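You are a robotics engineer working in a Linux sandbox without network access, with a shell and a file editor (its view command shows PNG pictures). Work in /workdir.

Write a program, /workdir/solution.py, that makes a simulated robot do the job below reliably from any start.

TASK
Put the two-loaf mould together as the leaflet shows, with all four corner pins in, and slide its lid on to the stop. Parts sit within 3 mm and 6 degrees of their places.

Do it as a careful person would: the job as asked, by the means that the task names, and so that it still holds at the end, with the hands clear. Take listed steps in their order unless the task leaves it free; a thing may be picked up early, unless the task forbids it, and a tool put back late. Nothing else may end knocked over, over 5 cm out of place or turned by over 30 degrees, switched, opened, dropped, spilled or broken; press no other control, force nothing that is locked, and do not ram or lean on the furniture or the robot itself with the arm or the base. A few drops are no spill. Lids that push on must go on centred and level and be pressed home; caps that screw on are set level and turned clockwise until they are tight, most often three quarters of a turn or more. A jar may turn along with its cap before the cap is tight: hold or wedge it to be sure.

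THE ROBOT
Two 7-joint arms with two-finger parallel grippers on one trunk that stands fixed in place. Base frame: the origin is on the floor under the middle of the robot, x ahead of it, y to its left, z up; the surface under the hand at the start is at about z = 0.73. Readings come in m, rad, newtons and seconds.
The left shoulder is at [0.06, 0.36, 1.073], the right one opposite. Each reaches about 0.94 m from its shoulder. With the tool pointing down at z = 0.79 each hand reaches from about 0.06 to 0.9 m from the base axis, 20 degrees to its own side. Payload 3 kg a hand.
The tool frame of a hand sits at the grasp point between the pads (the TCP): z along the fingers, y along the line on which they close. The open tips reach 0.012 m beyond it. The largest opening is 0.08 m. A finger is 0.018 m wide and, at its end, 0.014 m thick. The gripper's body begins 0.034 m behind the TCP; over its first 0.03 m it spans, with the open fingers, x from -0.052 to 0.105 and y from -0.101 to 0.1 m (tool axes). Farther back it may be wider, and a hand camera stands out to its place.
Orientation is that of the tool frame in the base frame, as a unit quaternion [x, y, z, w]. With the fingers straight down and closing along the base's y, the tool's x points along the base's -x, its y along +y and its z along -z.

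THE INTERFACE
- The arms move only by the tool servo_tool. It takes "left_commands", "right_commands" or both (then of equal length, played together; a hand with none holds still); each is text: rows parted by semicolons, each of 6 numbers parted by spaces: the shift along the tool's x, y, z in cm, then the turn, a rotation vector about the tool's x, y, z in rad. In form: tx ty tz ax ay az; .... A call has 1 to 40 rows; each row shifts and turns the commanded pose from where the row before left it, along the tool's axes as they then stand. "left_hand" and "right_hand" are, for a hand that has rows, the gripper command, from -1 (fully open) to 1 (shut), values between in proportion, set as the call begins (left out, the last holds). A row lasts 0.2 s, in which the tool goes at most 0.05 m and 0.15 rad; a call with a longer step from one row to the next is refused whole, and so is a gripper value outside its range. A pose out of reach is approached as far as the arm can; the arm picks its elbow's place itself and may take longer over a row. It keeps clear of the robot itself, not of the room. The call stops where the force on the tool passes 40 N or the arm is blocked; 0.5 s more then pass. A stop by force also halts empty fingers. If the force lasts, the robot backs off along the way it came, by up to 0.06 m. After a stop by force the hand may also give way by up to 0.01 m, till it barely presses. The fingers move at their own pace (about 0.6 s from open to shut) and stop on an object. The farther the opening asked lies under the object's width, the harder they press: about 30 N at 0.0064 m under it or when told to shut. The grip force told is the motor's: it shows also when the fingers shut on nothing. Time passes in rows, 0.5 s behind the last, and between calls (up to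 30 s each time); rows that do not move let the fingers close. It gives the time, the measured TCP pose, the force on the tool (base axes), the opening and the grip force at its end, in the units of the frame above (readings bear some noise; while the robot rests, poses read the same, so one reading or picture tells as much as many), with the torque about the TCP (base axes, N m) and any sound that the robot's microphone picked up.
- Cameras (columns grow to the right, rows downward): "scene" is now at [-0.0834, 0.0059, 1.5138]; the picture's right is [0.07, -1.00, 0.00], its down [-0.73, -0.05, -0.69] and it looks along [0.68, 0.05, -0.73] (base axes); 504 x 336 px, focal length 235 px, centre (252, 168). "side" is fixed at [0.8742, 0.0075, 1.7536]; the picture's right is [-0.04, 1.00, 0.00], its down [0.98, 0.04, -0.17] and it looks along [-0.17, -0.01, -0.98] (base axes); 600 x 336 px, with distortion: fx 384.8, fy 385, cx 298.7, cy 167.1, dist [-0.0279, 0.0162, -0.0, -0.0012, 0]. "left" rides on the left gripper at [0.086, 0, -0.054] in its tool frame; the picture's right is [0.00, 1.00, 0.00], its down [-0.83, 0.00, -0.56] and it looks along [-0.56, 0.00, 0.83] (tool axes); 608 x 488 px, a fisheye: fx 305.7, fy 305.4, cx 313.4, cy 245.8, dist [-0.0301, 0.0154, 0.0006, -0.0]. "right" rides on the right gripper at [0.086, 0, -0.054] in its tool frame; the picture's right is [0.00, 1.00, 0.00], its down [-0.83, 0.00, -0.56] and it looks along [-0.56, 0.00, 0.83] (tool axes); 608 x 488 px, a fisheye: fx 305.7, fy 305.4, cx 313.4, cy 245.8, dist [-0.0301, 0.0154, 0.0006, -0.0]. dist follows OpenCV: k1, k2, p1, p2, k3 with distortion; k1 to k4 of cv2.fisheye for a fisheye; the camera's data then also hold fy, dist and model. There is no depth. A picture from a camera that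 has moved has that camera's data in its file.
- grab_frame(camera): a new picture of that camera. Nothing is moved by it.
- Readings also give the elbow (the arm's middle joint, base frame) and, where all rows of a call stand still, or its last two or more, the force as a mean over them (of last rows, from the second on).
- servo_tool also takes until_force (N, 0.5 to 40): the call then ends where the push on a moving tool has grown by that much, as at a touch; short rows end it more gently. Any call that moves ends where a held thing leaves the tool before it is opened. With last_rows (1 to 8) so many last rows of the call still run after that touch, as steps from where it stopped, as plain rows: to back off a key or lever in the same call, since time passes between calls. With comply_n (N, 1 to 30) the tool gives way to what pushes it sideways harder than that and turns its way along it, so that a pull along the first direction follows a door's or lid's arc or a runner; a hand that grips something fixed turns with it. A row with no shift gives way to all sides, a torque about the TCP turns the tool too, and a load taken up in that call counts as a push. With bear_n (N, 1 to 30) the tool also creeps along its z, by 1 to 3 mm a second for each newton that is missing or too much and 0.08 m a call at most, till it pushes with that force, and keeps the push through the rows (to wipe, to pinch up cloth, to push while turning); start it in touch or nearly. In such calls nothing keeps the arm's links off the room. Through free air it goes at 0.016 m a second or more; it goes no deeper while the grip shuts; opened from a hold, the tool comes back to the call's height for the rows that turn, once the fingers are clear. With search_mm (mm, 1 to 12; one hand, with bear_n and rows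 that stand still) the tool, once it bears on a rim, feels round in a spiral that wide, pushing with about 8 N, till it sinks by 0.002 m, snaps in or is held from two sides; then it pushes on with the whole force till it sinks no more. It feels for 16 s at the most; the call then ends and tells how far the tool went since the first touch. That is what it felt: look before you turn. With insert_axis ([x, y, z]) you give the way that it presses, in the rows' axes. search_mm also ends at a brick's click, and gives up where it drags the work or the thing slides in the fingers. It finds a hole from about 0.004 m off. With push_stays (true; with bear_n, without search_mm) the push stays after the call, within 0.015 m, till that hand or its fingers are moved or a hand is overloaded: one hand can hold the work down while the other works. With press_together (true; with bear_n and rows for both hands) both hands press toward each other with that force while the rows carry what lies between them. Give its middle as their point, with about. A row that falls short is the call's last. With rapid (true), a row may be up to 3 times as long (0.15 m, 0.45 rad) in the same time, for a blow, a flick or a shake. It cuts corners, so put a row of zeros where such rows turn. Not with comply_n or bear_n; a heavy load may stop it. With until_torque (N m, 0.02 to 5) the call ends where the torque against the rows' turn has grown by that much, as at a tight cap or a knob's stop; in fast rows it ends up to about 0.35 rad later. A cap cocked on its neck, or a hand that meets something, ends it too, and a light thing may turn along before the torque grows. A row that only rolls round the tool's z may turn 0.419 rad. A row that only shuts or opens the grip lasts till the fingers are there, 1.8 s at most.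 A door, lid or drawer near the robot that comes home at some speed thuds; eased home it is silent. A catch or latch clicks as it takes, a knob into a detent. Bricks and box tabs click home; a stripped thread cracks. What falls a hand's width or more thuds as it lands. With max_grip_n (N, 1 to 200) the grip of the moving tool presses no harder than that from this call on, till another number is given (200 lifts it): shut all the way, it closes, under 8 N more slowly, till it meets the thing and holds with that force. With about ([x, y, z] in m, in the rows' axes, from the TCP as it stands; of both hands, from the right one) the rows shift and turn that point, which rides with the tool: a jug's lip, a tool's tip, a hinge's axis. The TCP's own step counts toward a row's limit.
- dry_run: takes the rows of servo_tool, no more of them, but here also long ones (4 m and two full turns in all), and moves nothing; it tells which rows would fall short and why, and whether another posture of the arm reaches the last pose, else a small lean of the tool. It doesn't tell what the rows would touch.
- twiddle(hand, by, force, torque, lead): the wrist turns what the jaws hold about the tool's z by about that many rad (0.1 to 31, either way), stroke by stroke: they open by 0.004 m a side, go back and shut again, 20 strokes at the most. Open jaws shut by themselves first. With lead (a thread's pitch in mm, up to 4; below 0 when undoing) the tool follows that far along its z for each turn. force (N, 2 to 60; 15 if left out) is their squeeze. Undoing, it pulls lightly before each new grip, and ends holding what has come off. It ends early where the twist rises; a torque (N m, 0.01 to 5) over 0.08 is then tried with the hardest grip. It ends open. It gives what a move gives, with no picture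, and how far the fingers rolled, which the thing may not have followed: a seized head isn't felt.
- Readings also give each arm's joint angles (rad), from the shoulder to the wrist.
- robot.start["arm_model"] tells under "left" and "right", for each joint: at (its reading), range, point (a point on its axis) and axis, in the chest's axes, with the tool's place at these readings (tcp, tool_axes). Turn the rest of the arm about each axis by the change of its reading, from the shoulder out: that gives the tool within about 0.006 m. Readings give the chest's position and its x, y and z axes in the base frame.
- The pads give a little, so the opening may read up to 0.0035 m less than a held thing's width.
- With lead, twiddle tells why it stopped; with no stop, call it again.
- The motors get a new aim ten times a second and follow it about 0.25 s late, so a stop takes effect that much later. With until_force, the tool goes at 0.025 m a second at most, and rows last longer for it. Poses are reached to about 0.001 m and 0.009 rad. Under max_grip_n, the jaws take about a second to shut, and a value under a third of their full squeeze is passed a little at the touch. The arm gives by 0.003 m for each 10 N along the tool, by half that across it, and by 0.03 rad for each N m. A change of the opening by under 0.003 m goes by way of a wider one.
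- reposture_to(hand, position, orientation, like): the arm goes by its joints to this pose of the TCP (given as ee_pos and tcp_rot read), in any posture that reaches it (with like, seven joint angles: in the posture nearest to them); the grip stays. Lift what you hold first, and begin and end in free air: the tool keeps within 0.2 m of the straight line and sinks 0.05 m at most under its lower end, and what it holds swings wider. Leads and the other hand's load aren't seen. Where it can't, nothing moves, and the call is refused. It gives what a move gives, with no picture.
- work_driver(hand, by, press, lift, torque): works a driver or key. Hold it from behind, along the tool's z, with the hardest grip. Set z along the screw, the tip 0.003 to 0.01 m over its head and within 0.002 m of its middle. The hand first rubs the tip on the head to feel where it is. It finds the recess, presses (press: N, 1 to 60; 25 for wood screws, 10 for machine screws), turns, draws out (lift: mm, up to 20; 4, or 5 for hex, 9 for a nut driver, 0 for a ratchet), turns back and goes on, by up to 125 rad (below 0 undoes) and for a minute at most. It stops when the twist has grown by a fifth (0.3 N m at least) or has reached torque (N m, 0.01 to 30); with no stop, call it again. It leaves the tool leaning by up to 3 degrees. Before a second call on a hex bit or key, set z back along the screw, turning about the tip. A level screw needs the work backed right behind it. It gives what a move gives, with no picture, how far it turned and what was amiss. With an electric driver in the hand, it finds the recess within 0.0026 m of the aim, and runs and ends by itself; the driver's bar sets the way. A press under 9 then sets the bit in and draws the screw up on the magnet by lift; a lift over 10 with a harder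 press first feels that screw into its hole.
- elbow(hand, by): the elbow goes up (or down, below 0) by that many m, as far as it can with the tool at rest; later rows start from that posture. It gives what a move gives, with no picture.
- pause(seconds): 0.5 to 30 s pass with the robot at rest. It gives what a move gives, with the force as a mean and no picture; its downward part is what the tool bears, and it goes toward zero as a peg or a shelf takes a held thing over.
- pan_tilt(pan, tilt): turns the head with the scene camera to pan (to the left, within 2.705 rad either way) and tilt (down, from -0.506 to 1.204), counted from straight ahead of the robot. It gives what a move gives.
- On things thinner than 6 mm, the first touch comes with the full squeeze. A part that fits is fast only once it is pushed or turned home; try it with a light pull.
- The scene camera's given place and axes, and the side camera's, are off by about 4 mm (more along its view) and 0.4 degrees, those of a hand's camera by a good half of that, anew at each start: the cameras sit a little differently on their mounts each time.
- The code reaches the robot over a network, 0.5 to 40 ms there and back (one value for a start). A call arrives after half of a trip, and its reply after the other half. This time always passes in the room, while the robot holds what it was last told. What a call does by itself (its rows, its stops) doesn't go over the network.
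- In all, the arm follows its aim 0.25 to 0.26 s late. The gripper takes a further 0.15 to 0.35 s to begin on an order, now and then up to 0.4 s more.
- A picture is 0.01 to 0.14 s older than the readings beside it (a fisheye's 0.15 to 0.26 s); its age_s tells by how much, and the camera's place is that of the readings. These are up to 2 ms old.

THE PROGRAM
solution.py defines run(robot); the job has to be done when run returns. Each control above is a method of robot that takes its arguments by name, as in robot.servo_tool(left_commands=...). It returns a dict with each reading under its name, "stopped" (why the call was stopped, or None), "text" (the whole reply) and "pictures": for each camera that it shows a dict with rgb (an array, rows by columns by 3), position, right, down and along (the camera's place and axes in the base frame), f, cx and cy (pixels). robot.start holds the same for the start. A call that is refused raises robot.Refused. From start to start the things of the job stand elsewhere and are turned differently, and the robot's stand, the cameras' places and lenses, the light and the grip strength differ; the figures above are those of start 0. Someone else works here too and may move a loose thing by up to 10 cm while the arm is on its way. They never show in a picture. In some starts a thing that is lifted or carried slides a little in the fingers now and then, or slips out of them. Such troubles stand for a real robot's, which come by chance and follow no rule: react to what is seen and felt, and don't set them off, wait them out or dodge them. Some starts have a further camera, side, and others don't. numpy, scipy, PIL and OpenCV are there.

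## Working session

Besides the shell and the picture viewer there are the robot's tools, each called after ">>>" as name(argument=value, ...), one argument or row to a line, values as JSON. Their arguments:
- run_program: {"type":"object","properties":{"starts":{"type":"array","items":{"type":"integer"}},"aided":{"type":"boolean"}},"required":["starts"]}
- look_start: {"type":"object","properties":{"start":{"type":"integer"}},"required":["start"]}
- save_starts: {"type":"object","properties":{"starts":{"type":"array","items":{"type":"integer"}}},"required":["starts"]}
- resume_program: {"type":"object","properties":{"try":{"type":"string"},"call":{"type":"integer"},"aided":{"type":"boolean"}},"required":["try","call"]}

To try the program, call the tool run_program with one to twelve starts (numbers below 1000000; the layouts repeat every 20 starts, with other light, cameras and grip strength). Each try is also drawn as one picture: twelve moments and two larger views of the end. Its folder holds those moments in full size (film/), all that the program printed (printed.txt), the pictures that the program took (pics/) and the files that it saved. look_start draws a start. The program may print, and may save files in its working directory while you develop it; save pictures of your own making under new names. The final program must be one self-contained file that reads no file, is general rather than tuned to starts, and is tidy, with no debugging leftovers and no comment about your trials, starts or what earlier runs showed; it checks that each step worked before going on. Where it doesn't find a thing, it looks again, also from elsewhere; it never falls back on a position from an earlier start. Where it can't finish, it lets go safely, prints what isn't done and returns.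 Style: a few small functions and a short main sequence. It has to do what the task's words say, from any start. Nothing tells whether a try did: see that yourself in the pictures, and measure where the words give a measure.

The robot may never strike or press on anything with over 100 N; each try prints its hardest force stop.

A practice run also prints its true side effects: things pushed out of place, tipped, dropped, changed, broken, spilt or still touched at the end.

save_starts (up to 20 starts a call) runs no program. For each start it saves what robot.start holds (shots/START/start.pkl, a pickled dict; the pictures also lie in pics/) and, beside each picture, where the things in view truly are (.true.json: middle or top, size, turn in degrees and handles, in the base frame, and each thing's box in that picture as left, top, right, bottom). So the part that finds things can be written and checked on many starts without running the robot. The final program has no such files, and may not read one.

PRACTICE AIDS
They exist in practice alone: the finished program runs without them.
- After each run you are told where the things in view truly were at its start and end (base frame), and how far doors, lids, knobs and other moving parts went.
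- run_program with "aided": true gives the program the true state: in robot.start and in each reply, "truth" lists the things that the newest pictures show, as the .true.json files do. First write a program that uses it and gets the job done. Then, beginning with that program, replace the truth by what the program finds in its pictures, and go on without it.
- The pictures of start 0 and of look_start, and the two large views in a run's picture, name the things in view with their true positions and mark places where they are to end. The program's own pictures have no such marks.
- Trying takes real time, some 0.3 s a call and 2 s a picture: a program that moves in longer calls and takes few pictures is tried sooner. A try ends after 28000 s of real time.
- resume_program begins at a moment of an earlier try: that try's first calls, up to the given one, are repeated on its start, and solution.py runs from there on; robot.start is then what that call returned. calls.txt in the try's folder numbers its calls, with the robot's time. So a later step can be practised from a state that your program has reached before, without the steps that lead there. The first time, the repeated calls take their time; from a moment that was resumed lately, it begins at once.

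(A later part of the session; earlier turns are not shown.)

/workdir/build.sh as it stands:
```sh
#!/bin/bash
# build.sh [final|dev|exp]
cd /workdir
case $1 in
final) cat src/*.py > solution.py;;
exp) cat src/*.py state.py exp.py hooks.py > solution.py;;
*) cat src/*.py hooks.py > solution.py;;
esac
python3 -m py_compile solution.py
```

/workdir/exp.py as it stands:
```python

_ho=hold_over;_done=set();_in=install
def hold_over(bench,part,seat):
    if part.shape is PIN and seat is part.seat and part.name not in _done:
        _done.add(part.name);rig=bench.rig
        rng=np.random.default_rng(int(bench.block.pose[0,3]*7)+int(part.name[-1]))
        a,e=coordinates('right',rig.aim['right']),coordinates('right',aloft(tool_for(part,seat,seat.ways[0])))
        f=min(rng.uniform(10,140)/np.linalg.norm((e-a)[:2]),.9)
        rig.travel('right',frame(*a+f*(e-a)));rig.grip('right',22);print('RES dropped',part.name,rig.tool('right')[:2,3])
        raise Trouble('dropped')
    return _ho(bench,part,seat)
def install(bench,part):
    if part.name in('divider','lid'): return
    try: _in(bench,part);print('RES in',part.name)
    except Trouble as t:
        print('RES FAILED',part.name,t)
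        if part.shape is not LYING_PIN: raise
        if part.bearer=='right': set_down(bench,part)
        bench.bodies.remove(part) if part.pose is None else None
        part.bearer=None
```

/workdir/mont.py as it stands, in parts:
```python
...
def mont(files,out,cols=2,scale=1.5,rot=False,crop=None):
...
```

```bash
cd /workdir && grep -n -B3 -A6 'passed\|40 N' runs/025_start54/printed.txt runs/020_start{49,50}/printed.txt runs/019_start39/printed.txt | cut -d/ -f2- | sed 's/.printed.txt//' | cut -c1-260
```

```text
025_start54-239-  #134 t243/360 l [615.2 -132.0 802.6 -180.1 0.1 -0.0] e[0.4 -0.6 0.3|0.1 0.2 0.0] F[0.5 -0.3 -1.7] T[0.00 0.02 0.01] w4.1 g37 
025_start54-240-  #135 t244/360 l [614.2 -130.9 802.1 -180.1 -0.5 -0.1] e[-0.6 0.5 -0.2|0.1 -0.3 -0.1] F[0.0 0.2 -1.7] T[0.02 0.08 0.02] w4.1 g37 
025_start54-241-  #136 t245/361 l [615.2 -131.6 802.3 -180.5 -0.2 -0.1] e[0.4 -0.2 0.0|-0.2 -0.1 -0.1] F[0.2 -0.6 -1.9] T[0.01 0.00 0.02] w4.1 g37 
025_start54:242:  #137 t247/367 l [614.0 -130.7 788.3 -180.5 -0.2 -0.1] e[-0.8 0.7 2.0|-0.2 -0.1 -0.1] F[0.1 0.3 -0.8] T[-0.02 -0.03 -0.04] w4.1 g37 stopped in row 6 (left hand): the force on the tool passed its limit at 40 N (the readings are from after the s
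025_start54-243-   lead [-0.91  0.72 -1.  ]
025_start54-244-  #138 t248/369 l [614.0 -130.7 788.2 -180.5 -0.2 -0.1] e[0.0 0.0 -0.1|0.0 0.0 0.0] F[-0.7 0.2 -0.7] T[-0.02 0.02 0.00] w19.7 g0 
025_start54-245-  #139 t250/371 l [614.3 -131.3 847.5 -180.5 -0.2 0.0] e[0.3 -0.6 -0.8|-0.0 0.0 0.1] F[0.4 -0.3 0.0] T[0.02 0.02 0.03] w19.7 g0 
025_start54-246-  shot 19 left #141
025_start54-247-      TRUE short mould end [ 631. -144.  775.] yaw 0.0 tilt 1
025_start54-248-    refine base 0.77 [-0.69  0.12  0.    0.    0.    0.06] -> [632.4  -30.9  -90.35]
--
020_start49-44-  #26 t49/80 r [786.3 -77.0 768.8 6.0 -15.2 0.0] e[0.4 1.3 -1.2|0.4 -0.2 0.0] F[0.2 -0.9 0.4] T[-0.01 0.00 0.02] w60.0 g0 
020_start49-45-  #27 t50/81 r [785.4 -78.2 769.7 5.6 -15.2 -0.0] e[-0.5 0.1 -0.3|-0.1 -0.2 -0.0] F[0.3 -0.5 -0.3] T[0.00 -0.02 0.01] w60.0 g0 
020_start49-46-  #28 t51/84 r [785.6 -78.8 760.4 5.6 -15.2 -0.0] e[-0.3 -0.5 6.4|-0.1 -0.2 -0.0] F[-0.3 0.2 -0.5] T[-0.02 0.01 0.00] w60.0 g0 stopped in row 5 (right hand): touch
020_start49:47:  #29 t52/87 r [787.5 -78.6 760.2 5.6 -15.1 -0.0] e[14.5 1.0 5.8|-0.1 -0.1 -0.0] F[-1.8 -0.1 1.9] T[0.01 0.01 -0.02] w60.0 g0 stopped in row 3 (right hand): the force on the tool passed its limit at 40 N (the readings are from after the stop)
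020_start49-48-  #30 t56/94 r [588.5 -65.2 753.9 -0.3 -15.6 0.2] e[-0.5 0.9 -0.5|-0.3 -0.6 0.2] F[-0.9 0.8 -0.3] T[0.01 -0.04 -0.01] w60.0 g0 
020_start49-49-  #31 t58/97 r [587.9 -65.7 821.1 -0.3 -15.5 0.1] e[-1.1 0.4 0.7|-0.3 -0.5 0.1] F[0.7 -0.4 0.2] T[0.04 0.00 0.01] w60.0 g0 
020_start49-50-  shot 4 right #33
020_start49-51-    refine base 0.00 [-6.11  7.46  0.    0.    0.   -1.5 ] -> [639.46 -59.98 -91.5 ]
020_start49-52-    refine base 0.09 [-5.45 -0.8   0.    0.    0.    1.29] -> [672.26 -51.86 -78.71]
020_start49-53-    refine base 0.17 [ 1.06 -4.36  0.    0.    0.   -0.81] -> [666.75 -25.52 -85.81]
--
020_start50-45-  #26 t54/86 r [785.7 -77.3 770.6 -7.1 -15.0 0.1] e[-0.1 -0.6 0.6|0.1 0.0 0.1] F[0.4 0.7 -0.8] T[0.04 0.00 0.03] w60.2 g0 
020_start50-46-  #27 t55/89 r [785.9 -75.6 760.1 -7.1 -14.8 -0.0] e[0.1 1.1 6.1|0.1 0.2 -0.0] F[0.3 1.3 0.6] T[-0.01 0.01 -0.03] w60.2 g0 stopped in row 5 (right hand): touch
020_start50-47-  #28 t57/94 r [774.1 -76.2 758.9 -6.9 -15.3 -0.1] e[1.2 -1.1 4.8|0.2 -0.3 -0.1] F[0.7 -0.9 5.5] T[-0.18 0.00 0.01] w60.5 g0 
020_start50:48:  #29 t60/103 r [646.0 -70.1 760.3 -1.8 -16.1 -0.1] e[57.0 -4.6 6.2|-1.8 -1.1 -0.1] F[-0.2 -0.1 -0.3] T[-0.01 0.01 -0.02] w60.0 g0 stopped in row 13 (right hand): the force on the tool passed its limit at 40 N (the readings are from after the st
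020_start50-49-  #30 t62/107 r [587.1 -66.2 821.3 -0.1 -15.1 0.1] e[-1.9 -0.7 1.2|-0.1 -0.1 0.1] F[-0.7 0.4 -0.3] T[0.01 0.01 0.01] w60.0 g0 
020_start50-50-  shot 4 right #32
020_start50-51-      TRUE black mould base [691. -68. 738.] yaw -93.0 tilt 0
020_start50-52-    refine base 0.03 [0.93 0.41 0.   0.   0.   0.8 ] -> [632.41 -66.39 -89.2 ]
020_start50-53-    refine base 0.82 [ 2.97 -2.96  0.    0.    0.   -0.79] -> [691.91 -68.29 -93.29]
020_start50-54-    refine base 0.82 [-0.15 -0.1   0.    0.    0.    6.71] -> [691.93 -68.29 -93.29]
--
019_start39-45-  #26 t48/75 r [805.0 -95.3 770.3 19.4 -15.0 -0.1] e[-0.4 0.7 0.3|0.1 -0.0 -0.1] F[-0.5 0.2 0.3] T[-0.04 -0.02 -0.02] w59.9 g0 
019_start39-46-  #27 t49/76 r [805.1 -96.6 770.3 19.4 -15.0 -0.2] e[-0.3 -0.6 0.3|0.1 -0.0 -0.2] F[0.3 -0.9 -0.3] T[0.01 0.01 0.01] w59.9 g0 
019_start39-47-  #28 t49/78 r [805.2 -96.8 770.2 19.4 -15.1 0.3] e[-0.2 -0.8 0.2|0.0 -0.1 0.3] F[-0.4 0.2 -0.6] T[-0.02 0.03 0.01] w59.9 g0 
019_start39:48:  #29 t51/79 r [805.2 -97.0 760.3 19.4 -15.1 0.3] e[-0.2 -1.0 6.3|0.0 -0.1 0.3] F[-0.9 -0.1 1.8] T[-0.06 -0.01 -0.01] w59.9 g0 stopped in row 5 (right hand): the force on the tool passed its limit at 40 N (the readings are from after the stop)
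019_start39-49-  #30 t52/83 r [795.3 -99.6 759.2 19.4 -15.7 -0.2] e[2.2 0.7 4.9|0.1 -0.7 -0.2] F[1.6 1.2 7.9] T[-0.20 -0.09 0.08] w59.9 g0 
019_start39-50-  #31 t57/92 r [588.6 -41.0 754.7 -0.5 -15.3 0.3] e[-0.4 0.9 0.4|-0.5 -0.3 0.3] F[0.9 -0.1 -0.1] T[0.02 0.02 0.02] w59.9 g0 
019_start39-51-  #32 t58/94 r [589.3 -42.6 820.6 0.1 -15.2 0.2] e[0.3 -0.7 0.3|0.1 -0.2 0.2] F[0.1 0.0 -0.6] T[0.03 0.03 -0.01] w59.9 g0 
019_start39-52-  shot 4 right #34
019_start39-53-      TRUE black mould base [729. -78. 738.] yaw -99.0 tilt 0
019_start39-54-    refine base 0.10 [-1.29  3.67  0.    0.    0.    0.88] -> [635.67 -40.6  -89.12]
```

View /workdir/start0/pics/000_side.png

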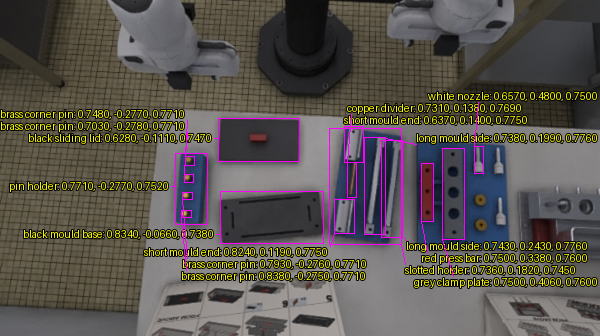

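```bash
cd /workdir; ls v | head -40
```

```text
a.png
b.png
c.png
s0_left.png
s0_right.png
s0_scene.png
s0_side.png
sides0.png
sides1.png
```

```bash
cd /workdir && cp -r src src_025 && ./build.sh final && wc -l solution.py && (python3 -m pyflakes solution.py || true) && grep -n 'print\|open(\|truth' solution.py; python3 - <<'E'
import ast,re
s=open('/workdir/solution.py').read();t=ast.parse(s)
for n in ast.walk(t):
    if isinstance(n,(ast.FunctionDef,ast.ClassDef)) and len(re.findall(r'\b'+n.name+r'\b',s))<2: print('unused',n.name)
    if isinstance(n,ast.FunctionDef) and n.end_lineno-n.lineno>24: print('long',n.name,n.end_lineno-n.lineno)
for n in t.body:
    if isinstance(n,ast.Assign) and len(re.findall(r'\b'+n.targets[0].id+r'\b',s))<2: print('unused',n.targets[0].id)
E
```

```text
1048 solution.py
1047:        print(f'Stopped: {trouble}. Not in place:', ', '.join(p.name for p in bench.parts if not p.in_place()))
long fit 36
long sweep 27
unused run
python3.13: No module named pyflakes
```

>>> run_program(
  starts=[66,67,68,69,70,71,72,73,74,75,76,77],
)

```text
start 66: the program ran to its end; ended at 533 s after 292 calls; force stops 0; side effects: none; picture: runs/026_start66/film.png
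truly, at the start (base frame, m): black mould base middle [0.8, -0.091, 0.738], turned -91.0 degrees; black sliding lid middle [0.642, -0.104, 0.747], turned -92.0 degrees; long mould side middle [0.812, 0.232, 0.776], turned 4.0 degrees; short mould end middle [0.723, 0.155, 0.775], turned 4.0 degrees; long mould side middle [0.809, 0.276, 0.776], turned 4.0 degrees; short mould end middle [0.911, 0.169, 0.775], turned 4.0 degrees; copper divider middle [0.816, 0.171, 0.769], turned 4.0 degrees; brass corner pin middle [0.63, -0.309, 0.771], turned -84.0 degrees; brass corner pin middle [0.675, -0.304, 0.771], turned -84.0 degrees; brass corner pin middle [0.72, -0.299, 0.771], turned -84.0 degrees; brass corner pin middle [0.764, -0.295, 0.771], turned -84.0 degrees; pin holder middle [0.697, -0.302, 0.752], turned 6.0 degrees; red press bar middle [0.75, 0.338, 0.76], turned 0.0 degrees; grey clamp plate middle [0.75, 0.406, 0.76], turned 0.0 degrees; white nozzle middle [0.657, 0.48, 0.75], turned -90.0 degrees
truly, at the end (base frame, m): black mould base middle [0.631, -0.033, 0.738], turned -90.0 degrees; black sliding lid middle [0.63, -0.033, 0.825], turned -90.0 degrees; long mould side middle [0.67, -0.032, 0.776], turned 90.0 degrees; short mould end middle [0.631, 0.081, 0.775], turned 180.0 degrees; long mould side middle [0.592, -0.032, 0.776], turned -90.0 degrees; short mould end middle [0.631, -0.146, 0.775], turned 0.0 degrees; copper divider middle [0.631, -0.033, 0.78], turned 0.0 degrees; brass corner pin middle [0.665, 0.085, 0.77], turned 0.0 degrees; brass corner pin middle [0.598, 0.085, 0.77], turned 0.0 degrees; brass corner pin middle [0.665, -0.149, 0.77], turned 0.0 degrees; brass corner pin middle [0.598, -0.15, 0.77], turned 0.0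 degrees; white nozzle middle [0.657, 0.48, 0.75], turned -90.0 degrees; white nozzle middle [0.657, 0.535, 0.75], turned -90.0 degrees; pin holder middle [0.697, -0.302, 0.752], turned 6.0 degrees; grey clamp plate middle [0.75, 0.406, 0.76], turned 0.0 degrees; red press bar middle [0.75, 0.338, 0.76], turned 0.0 degrees

start 67: the program ran to its end; ended at 510 s after 288 calls; force stops 0; side effects: none; picture: runs/026_start67/film.png
truly, at the start (base frame, m): black mould base middle [0.855, -0.076, 0.738], turned -105.0 degrees; black sliding lid middle [0.669, -0.114, 0.747], turned -104.0 degrees; long mould side middle [0.739, 0.22, 0.776], turned -3.0 degrees; short mould end middle [0.642, 0.154, 0.775], turned -3.0 degrees; long mould side middle [0.741, 0.264, 0.776], turned -3.0 degrees; short mould end middle [0.83, 0.146, 0.775], turned -3.0 degrees; copper divider middle [0.736, 0.158, 0.769], turned -3.0 degrees; brass corner pin middle [0.61, -0.294, 0.771], turned -87.0 degrees; brass corner pin middle [0.655, -0.291, 0.771], turned -87.0 degrees; brass corner pin middle [0.7, -0.289, 0.771], turned -87.0 degrees; brass corner pin middle [0.745, -0.286, 0.771], turned -87.0 degrees; pin holder middle [0.677, -0.29, 0.752], turned 3.0 degrees; red press bar middle [0.75, 0.338, 0.76], turned 0.0 degrees; slotted holder middle [0.738, 0.203, 0.745], turned -3.0 degrees; grey clamp plate middle [0.75, 0.406, 0.76], turned 0.0 degrees; white nozzle middle [0.657, 0.48, 0.75], turned -90.0 degrees
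truly, at the end (base frame, m): black mould base middle [0.63, -0.031, 0.738], turned -91.0 degrees; black sliding lid middle [0.63, -0.03, 0.825], turned -90.0 degrees; long mould side middle [0.669, -0.031, 0.776], turned 90.0 degrees; short mould end middle [0.632, 0.082, 0.775], turned 179.0 degrees; long mould side middle [0.591, -0.03, 0.776], turned -90.0 degrees; short mould end middle [0.63, -0.145, 0.775], turned -1.0 degrees; copper divider middle [0.631, -0.031, 0.78], turned -1.0 degrees; brass corner pin middle [0.666, 0.086, 0.77], turned 0.0 degrees; brass corner pin middle [0.597, 0.087, 0.77], turned -1.0 degrees; brass corner pin middle [0.664, -0.149, 0.77], turned 0.0 degrees; brass corner pin middle [0.596, -0.148, 0.77], turned 0.0 degrees; white nozzle middle [0.657, 0.48, 0.75], turned -90.0 degrees; pin holder middle [0.677, -0.29, 0.752], turned 3.0 degrees; white nozzle middle [0.657, 0.535, 0.75], turned -90.0 degrees; grey clamp plate middle [0.75, 0.406, 0.76], turned 0.0 degrees; red press bar middle [0.75, 0.338, 0.76], turned 0.0 degrees

start 68: the program ran to its end; ended at 141 s after 83 calls; force stops 0; side effects: none; picture: runs/026_start68/film.png
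truly, at the start (base frame, m): black mould base middle [0.846, -0.087, 0.738], turned -83.0 degrees; black sliding lid middle [0.692, -0.009, 0.747], turned -92.0 degrees; long mould side middle [0.714, 0.227, 0.776], turned 3.0 degrees; short mould end middle [0.624, 0.153, 0.775], turned 3.0 degrees; long mould side middle [0.712, 0.271, 0.776], turned 3.0 degrees; short mould end middle [0.812, 0.162, 0.775], turned 3.0 degrees; copper divider middle [0.717, 0.166, 0.769], turned 3.0 degrees; brass corner pin middle [0.601, -0.29, 0.771], turned -69.0 degrees; brass corner pin middle [0.643, -0.274, 0.771], turned -69.0 degrees; brass corner pin middle [0.685, -0.257, 0.771], turned -69.0 degrees; brass corner pin middle [0.727, -0.241, 0.771], turned -69.0 degrees; pin holder middle [0.664, -0.266, 0.752], turned 21.0 degrees; slotted holder middle [0.715, 0.21, 0.745], turned 3.0 degrees; red press bar middle [0.75, 0.338, 0.76], turned 0.0 degrees; grey clamp plate middle [0.75, 0.406, 0.76], turned 0.0 degrees; white nozzle middle [0.657, 0.48, 0.75], turned -90.0 degrees
truly, at the end (base frame, m): black mould base middle [0.631, -0.035, 0.738], turned -90.0 degrees; black sliding lid middle [0.763, -0.038, 0.747], turned -91.0 degrees; long mould side middle [0.714, 0.227, 0.776], turned 3.0 degrees; short mould end middle [0.624, 0.153, 0.775], turned 3.0 degrees; long mould side middle [0.706, 0.3, 0.764], turned 5.0 degrees; short mould end middle [0.812, 0.162, 0.775], turned 3.0 degrees; copper divider middle [0.717, 0.166, 0.769], turned 3.0 degrees; brass corner pin middle [0.6, -0.291, 0.771], turned -69.0 degrees; brass corner pin middle [0.642, -0.274, 0.771], turned -69.0 degrees; brass corner pin middle [0.684, -0.258, 0.771], turned -69.0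 degrees; brass corner pin middle [0.726, -0.242, 0.771], turned -69.0 degrees; white nozzle middle [0.657, 0.48, 0.75], turned -90.0 degrees; white nozzle middle [0.657, 0.535, 0.75], turned -90.0 degrees; pin holder middle [0.663, -0.266, 0.752], turned 21.0 degrees; grey clamp plate middle [0.75, 0.406, 0.76], turned 0.0 degrees; red press bar middle [0.75, 0.34, 0.76], turned 0.0 degrees
Stopped: the near side is lost. Not in place: near side, far side, left end, right end, pin 1, pin 2, pin 3, pin 4, divider, lid

start 69: the program ran to its end; ended at 513 s after 281 calls; force stops 0; side effects: none; picture: runs/026_start69/film.png
truly, at the start (base frame, m): black mould base middle [0.816, -0.075, 0.738], turned -84.0 degrees; black sliding lid middle [0.63, -0.051, 0.747], turned -93.0 degrees; long mould side middle [0.746, 0.208, 0.776], turned 12.0 degrees; short mould end middle [0.669, 0.121, 0.775], turned 12.0 degrees; long mould side middle [0.738, 0.251, 0.776], turned 12.0 degrees; short mould end middle [0.853, 0.159, 0.775], turned 12.0 degrees; copper divider middle [0.759, 0.148, 0.769], turned 12.0 degrees; brass corner pin middle [0.719, -0.298, 0.771], turned -78.0 degrees; brass corner pin middle [0.763, -0.289, 0.771], turned -78.0 degrees; brass corner pin middle [0.807, -0.28, 0.771], turned -78.0 degrees; brass corner pin middle [0.851, -0.271, 0.771], turned -78.0 degrees; red press bar middle [0.75, 0.338, 0.76], turned 0.0 degrees; slotted holder middle [0.75, 0.192, 0.745], turned 12.0 degrees; grey clamp plate middle [0.75, 0.406, 0.76], turned 0.0 degrees; white nozzle middle [0.657, 0.48, 0.75], turned -90.0 degrees; ribbed drying board middle [0.75, 0.44, 0.742], turned -90.0 degrees
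truly, at the end (base frame, m): black mould base middle [0.632, -0.067, 0.738], turned -90.0 degrees; black sliding lid middle [0.631, -0.068, 0.825], turned -90.0 degrees; long mould side middle [0.671, -0.066, 0.776], turned 90.0 degrees; short mould end middle [0.632, 0.047, 0.775], turned -180.0 degrees; long mould side middle [0.593, -0.066, 0.776], turned -90.0 degrees; short mould end middle [0.632, -0.18, 0.775], turned 0.0 degrees; copper divider middle [0.632, -0.066, 0.78], turned 0.0 degrees; brass corner pin middle [0.666, 0.051, 0.77], turned 0.0 degrees; brass corner pin middle [0.598, 0.051, 0.77], turned 0.0 degrees; brass corner pin middle [0.665, -0.184, 0.77], turned -1.0 degrees; brass corner pin middle [0.598, -0.184, 0.77], turned 1.0 degrees; white nozzle middle [0.657, 0.48, 0.75], turned -90.0 degrees; white nozzle middle [0.657, 0.535, 0.75], turned -90.0 degrees; grey clamp plate middle [0.75, 0.406, 0.76], turned 0.0 degrees; red press bar middle [0.75, 0.338, 0.76], turned 0.0 degrees; ribbed drying board middle [0.75, 0.44, 0.742], turned -90.0 degrees

start 70: the program ran to its end; ended at 532 s after 283 calls; force stops 0; side effects: none; picture: runs/026_start70/film.png
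truly, at the start (base frame, m): black mould base middle [0.815, -0.081, 0.738], turned -97.0 degrees; black sliding lid middle [0.647, -0.115, 0.747], turned -94.0 degrees; long mould side middle [0.811, 0.193, 0.776], turned 5.0 degrees; short mould end middle [0.723, 0.116, 0.775], turned 5.0 degrees; long mould side middle [0.808, 0.237, 0.776], turned 5.0 degrees; short mould end middle [0.911, 0.131, 0.775], turned 5.0 degrees; copper divider middle [0.816, 0.131, 0.769], turned 5.0 degrees; brass corner pin middle [0.621, -0.279, 0.771], turned -102.0 degrees; brass corner pin middle [0.665, -0.288, 0.771], turned -102.0 degrees; brass corner pin middle [0.709, -0.297, 0.771], turned -102.0 degrees; brass corner pin middle [0.753, -0.306, 0.771], turned -102.0 degrees; red press bar middle [0.75, 0.338, 0.76], turned 0.0 degrees; grey clamp plate middle [0.75, 0.406, 0.76], turned 0.0 degrees; white nozzle middle [0.657, 0.48, 0.75], turned -90.0 degrees; pin holder middle [0.687, -0.292, 0.752], turned -12.0 degrees; ribbed drying board middle [0.75, 0.44, 0.742], turned -90.0 degrees
truly, at the end (base frame, m): black mould base middle [0.633, -0.062, 0.738], turned -90.0 degrees; black sliding lid middle [0.634, -0.062, 0.825], turned -89.0 degrees; long mould side middle [0.672, -0.061, 0.776], turned 90.0 degrees; short mould end middle [0.632, 0.052, 0.775], turned -180.0 degrees; long mould side middle [0.594, -0.061, 0.776], turned -90.0 degrees; short mould end middle [0.634, -0.175, 0.775], turned 0.0 degrees; copper divider middle [0.633, -0.061, 0.78], turned 0.0 degrees; brass corner pin middle [0.666, 0.056, 0.77], turned 1.0 degrees; brass corner pin middle [0.599, 0.056, 0.77], turned 0.0 degrees; brass corner pin middle [0.667, -0.179, 0.77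], turned 1.0 degrees; brass corner pin middle [0.6, -0.179, 0.77], turned 0.0 degrees; white nozzle middle [0.657, 0.48, 0.75], turned -90.0 degrees; white nozzle middle [0.657, 0.535, 0.75], turned -90.0 degrees; pin holder middle [0.687, -0.293, 0.752], turned -12.0 degrees; grey clamp plate middle [0.75, 0.406, 0.76], turned 0.0 degrees; red press bar middle [0.75, 0.338, 0.76], turned 0.0 degrees

start 71: the program ran to its end; ended at 472 s after 277 calls; force stops 0; side effects: none; picture: runs/026_start71/film.png
truly, at the start (base frame, m): black mould base middle [0.84, -0.095, 0.738], turned -74.0 degrees; black sliding lid middle [0.643, -0.118, 0.747], turned -81.0 degrees; long mould side middle [0.747, 0.222, 0.776], turned 1.0 degrees; short mould end middle [0.654, 0.15, 0.775], turned 1.0 degrees; long mould side middle [0.746, 0.266, 0.776], turned 1.0 degrees; short mould end middle [0.842, 0.154, 0.775], turned 1.0 degrees; copper divider middle [0.748, 0.16, 0.769], turned 1.0 degrees; brass corner pin middle [0.627, -0.331, 0.771], turned -89.0 degrees; brass corner pin middle [0.672, -0.33, 0.771], turned -89.0 degrees; brass corner pin middle [0.717, -0.33, 0.771], turned -89.0 degrees; brass corner pin middle [0.762, -0.329, 0.771], turned -89.0 degrees; pin holder middle [0.695, -0.33, 0.752], turned 1.0 degrees; white nozzle middle [0.657, 0.535, 0.75], turned -90.0 degrees; white nozzle middle [0.657, 0.48, 0.75], turned -90.0 degrees
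truly, at the end (base frame, m): black mould base middle [0.631, -0.039, 0.738], turned -90.0 degrees; black sliding lid middle [0.761, -0.04, 0.747], turned -90.0 degrees; long mould side middle [0.67, -0.039, 0.776], turned 90.0 degrees; short mould end middle [0.632, 0.074, 0.775], turned 179.0 degrees; long mould side middle [0.592, -0.039, 0.776], turned -90.0 degrees; short mould end middle [0.631, -0.152, 0.775], turned -1.0 degrees; copper divider middle [0.748, 0.161, 0.769], turned 1.0 degrees; brass corner pin middle [0.666, 0.078, 0.77], turned -1.0 degrees; brass corner pin middle [0.599, 0.079, 0.77], turned -12.0 degrees; brass corner pin middle [0.665, -0.157, 0.77], turned 0.0 degrees; brass corner pin middle [0.62, -0.293, 0.738], turned -93.0 degrees; white nozzle middle [0.657, 0.48, 0.75], turned -90.0 degrees; pin holder middle [0.695, -0.33, 0.752], turned 1.0 degrees; white nozzle middle [0.657, 0.535, 0.75], turned -90.0 degrees; grey clamp plate middle [0.75, 0.406, 0.76], turned 0.0 degrees; red press bar middle [0.75, 0.338, 0.76], turned 0.0 degrees
Stopped: the pin 4 lies where the hand cannot take it. Not in place: pin 4, divider, lid

start 72: the program ran to its end; ended at 503 s after 280 calls; force stops 0; side effects: none; picture: runs/026_start72/film.png
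truly, at the start (base frame, m): black mould base middle [0.811, -0.075, 0.738], turned -94.0 degrees; black sliding lid middle [0.658, -0.075, 0.747], turned -95.0 degrees; long mould side middle [0.81, 0.218, 0.776], turned 6.0 degrees; short mould end middle [0.723, 0.139, 0.775], turned 6.0 degrees; long mould side middle [0.805, 0.262, 0.776], turned 6.0 degrees; short mould end middle [0.91, 0.158, 0.775], turned 6.0 degrees; copper divider middle [0.816, 0.157, 0.769], turned 6.0 degrees; brass corner pin middle [0.756, -0.279, 0.771], turned -100.0 degrees; brass corner pin middle [0.8, -0.286, 0.771], turned -100.0 degrees; brass corner pin middle [0.845, -0.294, 0.771], turned -100.0 degrees; brass corner pin middle [0.889, -0.301, 0.771], turned -100.0 degrees; red press bar middle [0.75, 0.338, 0.76], turned 0.0 degrees; pin holder middle [0.823, -0.29, 0.752], turned -10.0 degrees; slotted holder middle [0.811, 0.202, 0.745], turned 6.0 degrees; grey clamp plate middle [0.75, 0.406, 0.76], turned 0.0 degrees; white nozzle middle [0.657, 0.48, 0.75], turned -90.0 degrees
truly, at the end (base frame, m): black mould base middle [0.633, -0.047, 0.738], turned -90.0 degrees; black sliding lid middle [0.631, -0.046, 0.825], turned -90.0 degrees; long mould side middle [0.672, -0.046, 0.776], turned 90.0 degrees; short mould end middle [0.633, 0.067, 0.775], turned -180.0 degrees; long mould side middle [0.594, -0.046, 0.776], turned -90.0 degrees; short mould end middle [0.633, -0.16, 0.775], turned 0.0 degrees; copper divider middle [0.632, -0.047, 0.78], turned 0.0 degrees; brass corner pin middle [0.667, 0.07, 0.77], turned 1.0 degrees; brass corner pin middle [0.599, 0.071, 0.77], turned 0.0 degrees; brass corner pin middle [0.667, -0.164, 0.77], turned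 0.0 degrees; brass corner pin middle [0.599, -0.164, 0.77], turned 0.0 degrees; white nozzle middle [0.657, 0.48, 0.75], turned -90.0 degrees; white nozzle middle [0.657, 0.535, 0.75], turned -90.0 degrees; grey clamp plate middle [0.75, 0.406, 0.76], turned 0.0 degrees; red press bar middle [0.75, 0.338, 0.76], turned 0.0 degrees; ribbed drying board middle [0.75, 0.44, 0.742], turned -90.0 degrees

start 73: the program ran to its end; ended at 534 s after 303 calls; force stops 0; side effects: none; picture: runs/026_start73/film.png
truly, at the start (base frame, m): black mould base middle [0.808, -0.075, 0.738], turned -93.0 degrees; black sliding lid middle [0.643, -0.03, 0.747], turned -83.0 degrees; long mould side middle [0.797, 0.216, 0.776], turned 1.0 degrees; short mould end middle [0.704, 0.145, 0.775], turned 1.0 degrees; long mould side middle [0.797, 0.26, 0.776], turned 1.0 degrees; short mould end middle [0.892, 0.148, 0.775], turned 1.0 degrees; copper divider middle [0.798, 0.154, 0.769], turned 1.0 degrees; brass corner pin middle [0.627, -0.292, 0.771], turned -90.0 degrees; brass corner pin middle [0.672, -0.291, 0.771], turned -90.0 degrees; brass corner pin middle [0.717, -0.291, 0.771], turned -90.0 degrees; brass corner pin middle [0.762, -0.291, 0.771], turned -90.0 degrees; red press bar middle [0.75, 0.338, 0.76], turned 0.0 degrees; grey clamp plate middle [0.75, 0.406, 0.76], turned 0.0 degrees; slotted holder middle [0.798, 0.199, 0.745], turned 1.0 degrees; white nozzle middle [0.657, 0.48, 0.75], turned -90.0 degrees; ribbed drying board middle [0.75, 0.44, 0.742], turned -90.0 degrees
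truly, at the end (base frame, m): black mould base middle [0.634, -0.032, 0.738], turned -91.0 degrees; black sliding lid middle [0.636, -0.031, 0.825], turned -91.0 degrees; long mould side middle [0.673, -0.032, 0.776], turned 89.0 degrees; short mould end middle [0.635, 0.082, 0.775], turned -180.0 degrees; long mould side middle [0.595, -0.031, 0.776], turned -91.0 degrees; short mould end middle [0.633, -0.145, 0.775], turned -1.0 degrees; copper divider middle [0.634, -0.031, 0.78], turned -1.0 degrees; brass corner pin middle [0.669, 0.086, 0.77], turned 1.0 degrees; brass corner pin middle [0.601, 0.086, 0.77], turned 0.0 degrees; brass corner pin middle [0.667, -0.149, 0.77], turned -1.0 degrees; brass corner pin middle [0.599, -0.148, 0.77], turned -1.0 degrees; white nozzle middle [0.657, 0.48, 0.75], turned -90.0 degrees; pin holder middle [0.695, -0.291, 0.752], turned 0.0 degrees; grey clamp plate middle [0.75, 0.406, 0.76], turned 0.0 degrees; red press bar middle [0.75, 0.338, 0.76], turned 0.0 degrees; ribbed drying board middle [0.75, 0.44, 0.742], turned -90.0 degrees

start 74: the program ran to its end; ended at 516 s after 284 calls; force stops 0; side effects: none; picture: runs/026_start74/film.png
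truly, at the start (base frame, m): black mould base middle [0.82, -0.08, 0.738], turned -103.0 degrees; black sliding lid middle [0.63, -0.02, 0.747], turned -87.0 degrees; long mould side middle [0.734, 0.226, 0.776], turned -1.0 degrees; short mould end middle [0.639, 0.157, 0.775], turned -1.0 degrees; long mould side middle [0.735, 0.27, 0.776], turned -1.0 degrees; short mould end middle [0.827, 0.155, 0.775], turned -1.0 degrees; copper divider middle [0.733, 0.164, 0.769], turned -1.0 degrees; brass corner pin middle [0.614, -0.292, 0.771], turned -92.0 degrees; brass corner pin middle [0.659, -0.294, 0.771], turned -92.0 degrees; brass corner pin middle [0.704, -0.295, 0.771], turned -92.0 degrees; brass corner pin middle [0.749, -0.297, 0.771], turned -92.0 degrees; pin holder middle [0.681, -0.294, 0.752], turned -2.0 degrees; red press bar middle [0.75, 0.338, 0.76], turned 0.0 degrees; slotted holder middle [0.734, 0.209, 0.745], turned -1.0 degrees; grey clamp plate middle [0.75, 0.406, 0.76], turned 0.0 degrees; white nozzle middle [0.657, 0.48, 0.75], turned -90.0 degrees
truly, at the end (base frame, m): black mould base middle [0.632, -0.026, 0.738], turned -90.0 degrees; black sliding lid middle [0.633, -0.026, 0.825], turned -90.0 degrees; long mould side middle [0.671, -0.026, 0.776], turned 90.0 degrees; short mould end middle [0.633, 0.087, 0.775], turned 180.0 degrees; long mould side middle [0.594, -0.026, 0.776], turned -90.0 degrees; short mould end middle [0.632, -0.14, 0.775], turned 0.0 degrees; copper divider middle [0.632, -0.026, 0.78], turned 0.0 degrees; brass corner pin middle [0.667, 0.091, 0.77], turned 0.0 degrees; brass corner pin middle [0.6, 0.092, 0.77], turned 1.0 degrees; brass corner pin middle [0.666, -0.144, 0.77], turned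 0.0 degrees; brass corner pin middle [0.598, -0.143, 0.77], turned 0.0 degrees; white nozzle middle [0.657, 0.48, 0.75], turned -90.0 degrees; white nozzle middle [0.657, 0.535, 0.75], turned -90.0 degrees; pin holder middle [0.681, -0.294, 0.752], turned -2.0 degrees; grey clamp plate middle [0.75, 0.406, 0.76], turned 0.0 degrees; red press bar middle [0.75, 0.338, 0.76], turned 0.0 degrees

start 75: the program ran to its end; ended at 515 s after 285 calls; force stops 0; side effects: none; picture: runs/026_start75/film.png
truly, at the start (base frame, m): black mould base middle [0.809, -0.083, 0.738], turned -84.0 degrees; black sliding lid middle [0.641, -0.051, 0.747], turned -83.0 degrees; long mould side middle [0.787, 0.203, 0.776], turned -7.0 degrees; short mould end middle [0.685, 0.145, 0.775], turned -7.0 degrees; long mould side middle [0.793, 0.247, 0.776], turned -7.0 degrees; short mould end middle [0.872, 0.122, 0.775], turned -7.0 degrees; copper divider middle [0.78, 0.142, 0.769], turned -7.0 degrees; brass corner pin middle [0.679, -0.328, 0.771], turned -74.0 degrees; brass corner pin middle [0.722, -0.316, 0.771], turned -74.0 degrees; brass corner pin middle [0.766, -0.304, 0.771], turned -74.0 degrees; brass corner pin middle [0.809, -0.292, 0.771], turned -74.0 degrees; red press bar middle [0.75, 0.338, 0.76], turned 0.0 degrees; slotted holder middle [0.785, 0.186, 0.745], turned -7.0 degrees; grey clamp plate middle [0.75, 0.406, 0.76], turned 0.0 degrees; ribbed drying board middle [0.75, 0.44, 0.742], turned -90.0 degrees; white nozzle middle [0.657, 0.48, 0.75], turned -90.0 degrees
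truly, at the end (base frame, m): black mould base middle [0.633, -0.062, 0.738], turned -90.0 degrees; black sliding lid middle [0.634, -0.063, 0.825], turned -90.0 degrees; long mould side middle [0.671, -0.061, 0.776], turned 90.0 degrees; short mould end middle [0.632, 0.052, 0.775], turned -180.0 degrees; long mould side middle [0.594, -0.061, 0.776], turned -90.0 degrees; short mould end middle [0.632, -0.175, 0.775], turned 0.0 degrees; copper divider middle [0.632, -0.062, 0.78], turned 0.0 degrees; brass corner pin middle [0.666, 0.056, 0.77], turned 0.0 degrees; brass corner pin middle [0.599, 0.056, 0.77], turned 0.0 degrees; brass corner pin middle [0.667, -0.179, 0.77], turned 0.0 degrees; brass corner pin middle [0.599, -0.179, 0.77], turned -1.0 degrees; white nozzle middle [0.657, 0.48, 0.75], turned -90.0 degrees; white nozzle middle [0.657, 0.535, 0.75], turned -90.0 degrees; grey clamp plate middle [0.75, 0.406, 0.76], turned 0.0 degrees; red press bar middle [0.75, 0.338, 0.76], turned 0.0 degrees; ribbed drying board middle [0.75, 0.44, 0.742], turned -90.0 degrees

start 76: the program ran to its end; ended at 508 s after 286 calls; force stops 0; side effects: none; picture: runs/026_start76/film.png
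truly, at the start (base frame, m): black mould base middle [0.81, -0.072, 0.738], turned -95.0 degrees; black sliding lid middle [0.657, -0.1, 0.747], turned -89.0 degrees; long mould side middle [0.782, 0.204, 0.776], turned -5.0 degrees; short mould end middle [0.683, 0.142, 0.775], turned -5.0 degrees; long mould side middle [0.786, 0.248, 0.776], turned -5.0 degrees; short mould end middle [0.87, 0.127, 0.775], turned -5.0 degrees; copper divider middle [0.777, 0.143, 0.769], turned -5.0 degrees; brass corner pin middle [0.756, -0.265, 0.771], turned -92.0 degrees; brass corner pin middle [0.801, -0.266, 0.771], turned -92.0 degrees; brass corner pin middle [0.846, -0.267, 0.771], turned -92.0 degrees; brass corner pin middle [0.891, -0.268, 0.771], turned -92.0 degrees; red press bar middle [0.75, 0.338, 0.76], turned 0.0 degrees; pin holder middle [0.824, -0.267, 0.752], turned -2.0 degrees; grey clamp plate middle [0.75, 0.406, 0.76], turned 0.0 degrees; slotted holder middle [0.781, 0.188, 0.745], turned -5.0 degrees; white nozzle middle [0.657, 0.48, 0.75], turned -90.0 degrees
truly, at the end (base frame, m): black mould base middle [0.633, -0.056, 0.738], turned -90.0 degrees; black sliding lid middle [0.634, -0.055, 0.825], turned -90.0 degrees; long mould side middle [0.672, -0.055, 0.776], turned 90.0 degrees; short mould end middle [0.633, 0.058, 0.775], turned 180.0 degrees; long mould side middle [0.594, -0.055, 0.776], turned -90.0 degrees; short mould end middle [0.633, -0.169, 0.775], turned 0.0 degrees; copper divider middle [0.633, -0.056, 0.78], turned 0.0 degrees; brass corner pin middle [0.667, 0.062, 0.77], turned 0.0 degrees; brass corner pin middle [0.599, 0.061, 0.77], turned 0.0 degrees; brass corner pin middle [0.666, -0.173, 0.77], turned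 0.0 degrees; brass corner pin middle [0.599, -0.173, 0.77], turned -1.0 degrees; white nozzle middle [0.657, 0.48, 0.75], turned -90.0 degrees; white nozzle middle [0.657, 0.535, 0.75], turned -90.0 degrees; grey clamp plate middle [0.75, 0.406, 0.76], turned 0.0 degrees; red press bar middle [0.75, 0.338, 0.76], turned 0.0 degrees; ribbed drying board middle [0.75, 0.44, 0.742], turned -90.0 degrees

start 77: the program ran to its end; ended at 511 s after 285 calls; force stops 0; side effects: none; picture: runs/026_start77/film.png
truly, at the start (base frame, m): black mould base middle [0.83, -0.082, 0.738], turned -89.0 degrees; black sliding lid middle [0.633, -0.04, 0.747], turned -94.0 degrees; long mould side middle [0.753, 0.22, 0.776], turned -7.0 degrees; short mould end middle [0.651, 0.162, 0.775], turned -7.0 degrees; long mould side middle [0.759, 0.264, 0.776], turned -7.0 degrees; short mould end middle [0.838, 0.139, 0.775], turned -7.0 degrees; copper divider middle [0.746, 0.158, 0.769], turned -7.0 degrees; brass corner pin middle [0.673, -0.327, 0.771], turned -92.0 degrees; brass corner pin middle [0.717, -0.329, 0.771], turned -92.0 degrees; brass corner pin middle [0.762, -0.33, 0.771], turned -92.0 degrees; brass corner pin middle [0.807, -0.332, 0.771], turned -92.0 degrees; slotted holder middle [0.751, 0.203, 0.745], turned -7.0 degrees; red press bar middle [0.75, 0.338, 0.76], turned 0.0 degrees; grey clamp plate middle [0.75, 0.406, 0.76], turned 0.0 degrees
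truly, at the end (base frame, m): black mould base middle [0.631, -0.049, 0.738], turned -90.0 degrees; black sliding lid middle [0.633, -0.048, 0.825], turned -90.0 degrees; long mould side middle [0.671, -0.048, 0.776], turned 90.0 degrees; short mould end middle [0.631, 0.065, 0.775], turned -180.0 degrees; long mould side middle [0.593, -0.049, 0.776], turned -90.0 degrees; short mould end middle [0.632, -0.162, 0.775], turned 0.0 degrees; copper divider middle [0.632, -0.049, 0.78], turned 0.0 degrees; brass corner pin middle [0.665, 0.069, 0.77], turned 0.0 degrees; brass corner pin middle [0.598, 0.069, 0.77], turned 0.0 degrees; brass corner pin middle [0.666, -0.166, 0.77], turned 1.0 degrees; brass corner pin middle [0.598, -0.166, 0.77], turned 1.0 degrees; white nozzle middle [0.657, 0.48, 0.75], turned -90.0 degrees; white nozzle middle [0.657, 0.535, 0.75], turned -90.0 degrees; grey clamp plate middle [0.75, 0.406, 0.76], turned 0.0 degrees; red press bar middle [0.75, 0.338, 0.76], turned 0.0 degrees; pin holder middle [0.74, -0.329, 0.752], turned -2.0 degrees
```

```bash
cd /workdir; ls runs/026_start68 runs/026_start68/pics | head -60; tail -42 runs/026_start68/calls.txt | cut -c1-220
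```

```text
runs/026_start68:
calls.txt
film
film.png
pics
printed.txt
solution.py

runs/026_start68/pics:
000_left.json
000_left.png
000_right.json
000_right.png
000_scene.json
000_scene.png
000_side.json
000_side.png
003_right.json
003_right.png
008_left.json
008_left.png
014_left.json
014_left.png
032_right.json
032_right.png
045_right.json
045_right.png
056_left.json
056_left.png
061_left.json
061_left.png
072_left.json
072_left.png
081_left.json
081_left.png
087_left.json
087_left.png
092_left.json
092_left.png
095_left.json
095_left.png
099_left.json
099_left.png
102_left.json
102_left.png
42 80.0 s servo_tool
43 81.3 s pause
44 81.4 s grab_frame
45 84.0 s servo_tool
46 86.3 s servo_tool
47 87.6 s pause
48 87.6 s grab_frame
49 89.8 s servo_tool
50 90.5 s servo_tool
51 92.5 s servo_tool
52 93.6 s servo_tool
53 96.1 s servo_tool
54 99.2 s servo_tool
55 103.0 s servo_tool
56 104.3 s pause
57 104.3 s grab_frame
58 105.8 s servo_tool
59 106.6 s servo_tool
60 108.5 s servo_tool
61 110.0 s servo_tool
62 111.8 s servo_tool
63 113.1 s pause
64 113.1 s grab_frame
65 115.5 s servo_tool
66 116.8 s servo_tool
67 119.0 s servo_tool
68 120.2 s pause
69 120.3 s grab_frame
70 124.0 s servo_tool
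71 126.6 s servo_tool
72 127.9 s pause
73 127.9 s grab_frame
74 130.1 s servo_tool
75 131.4 s pause
76 131.4 s grab_frame
77 133.3 s servo_tool
78 134.6 s pause
79 134.6 s grab_frame
80 136.8 s servo_tool
81 138.1 s pause
82 138.1 s grab_frame
83 141.4 s servo_tool
```

```bash
cd /workdir && ls runs/026_start71/pics | tail -30; tail -90 runs/026_start71/calls.txt | cut -c1-150 | head -70; cat mont.py
```

```text
239_right.json
239_right.png
243_right.json
243_right.png
253_right.json
253_right.png
261_right.json
261_right.png
265_right.json
265_right.png
279_right.json
279_right.png
283_right.json
283_right.png
287_right.json
287_right.png
290_right.json
290_right.png
293_right.json
293_right.png
296_right.json
296_right.png
301_right.json
301_right.png
307_right.json
307_right.png
312_right.json
312_right.png
317_right.json
317_right.png
188 320.9 s servo_tool
189 322.0 s servo_tool
190 324.8 s servo_tool
191 327.7 s servo_tool
192 330.6 s servo_tool
193 331.9 s pause
194 332.0 s grab_frame
195 333.9 s servo_tool
196 334.6 s servo_tool
197 335.4 s servo_tool
198 336.1 s servo_tool
199 339.6 s servo_tool
200 341.0 s servo_tool
201 342.7 s servo_tool
202 344.1 s pause
203 344.1 s grab_frame
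204 347.7 s servo_tool
205 350.9 s servo_tool
206 352.2 s pause
207 352.2 s grab_frame
208 354.4 s servo_tool
209 355.1 s servo_tool
210 357.1 s servo_tool
211 358.2 s servo_tool
212 360.9 s servo_tool
213 363.9 s servo_tool
214 366.8 s servo_tool
215 368.1 s pause
216 368.1 s grab_frame
217 371.6 s servo_tool
218 372.4 s servo_tool
219 375.9 s servo_tool
220 377.0 s servo_tool
221 378.8 s servo_tool
222 380.1 s pause
223 380.1 s grab_frame
224 383.8 s servo_tool
225 386.7 s servo_tool
226 388.1 s pause
227 388.1 s grab_frame
228 390.1 s servo_tool
229 390.8 s servo_tool
230 391.7 s servo_tool
231 393.6 s servo_tool
232 394.8 s servo_tool
233 397.5 s servo_tool
234 400.3 s servo_tool
235 401.5 s servo_tool
236 402.8 s servo_tool
237 403.9 s servo_tool
238 406.9 s servo_tool
239 408.2 s pause
240 408.2 s grab_frame
241 412.3 s servo_tool
242 415.2 s servo_tool
243 416.5 s pause
244 416.6 s grab_frame
245 419.2 s servo_tool
246 420.5 s pause
247 420.6 s grab_frame
248 423.1 s servo_tool
249 424.5 s pause
250 424.5 s grab_frame
251 426.5 s servo_tool
252 427.8 s pause
253 427.9 s grab_frame
254 429.5 s servo_tool
255 430.8 s pause
256 430.8 s grab_frame
257 435.7 s servo_tool
import sys
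from PIL import Image
def mont(files,out,cols=2,scale=1.5,rot=False,crop=None):
    ims=[Image.open(f).convert('RGB') if isinstance(f,str) else Image.fromarray(f) for f in files]
    if crop: ims=[i.crop(crop) for i in ims]
    if rot: ims=[i.rotate(180) for i in ims]
    ims=[i.resize((int(i.width*scale),int(i.height*scale)),Image.LANCZOS) for i in ims]
    w=max(i.width for i in ims);h=max(i.height for i in ims)
    W=Image.new('RGB',(w*cols,h*((len(ims)+cols-1)//cols)))
    for k,i in enumerate(ims): W.paste(i,((k%cols)*w,(k//cols)*h))
    W.save(out)
```

```bash
cd /workdir && python3 - <<'E'
from mont import mont
mont([f'runs/026_start68/pics/{n:03d}_left.png' for n in (61,72,81,87,92,99)],'o.png',cols=3,scale=1.0)
mont([f'runs/026_start71/pics/{n:03d}_right.png' for n in (265,279,283,287,296,317)],'o2.png',cols=3,scale=1.0)
E
```

```text
(no output)
```

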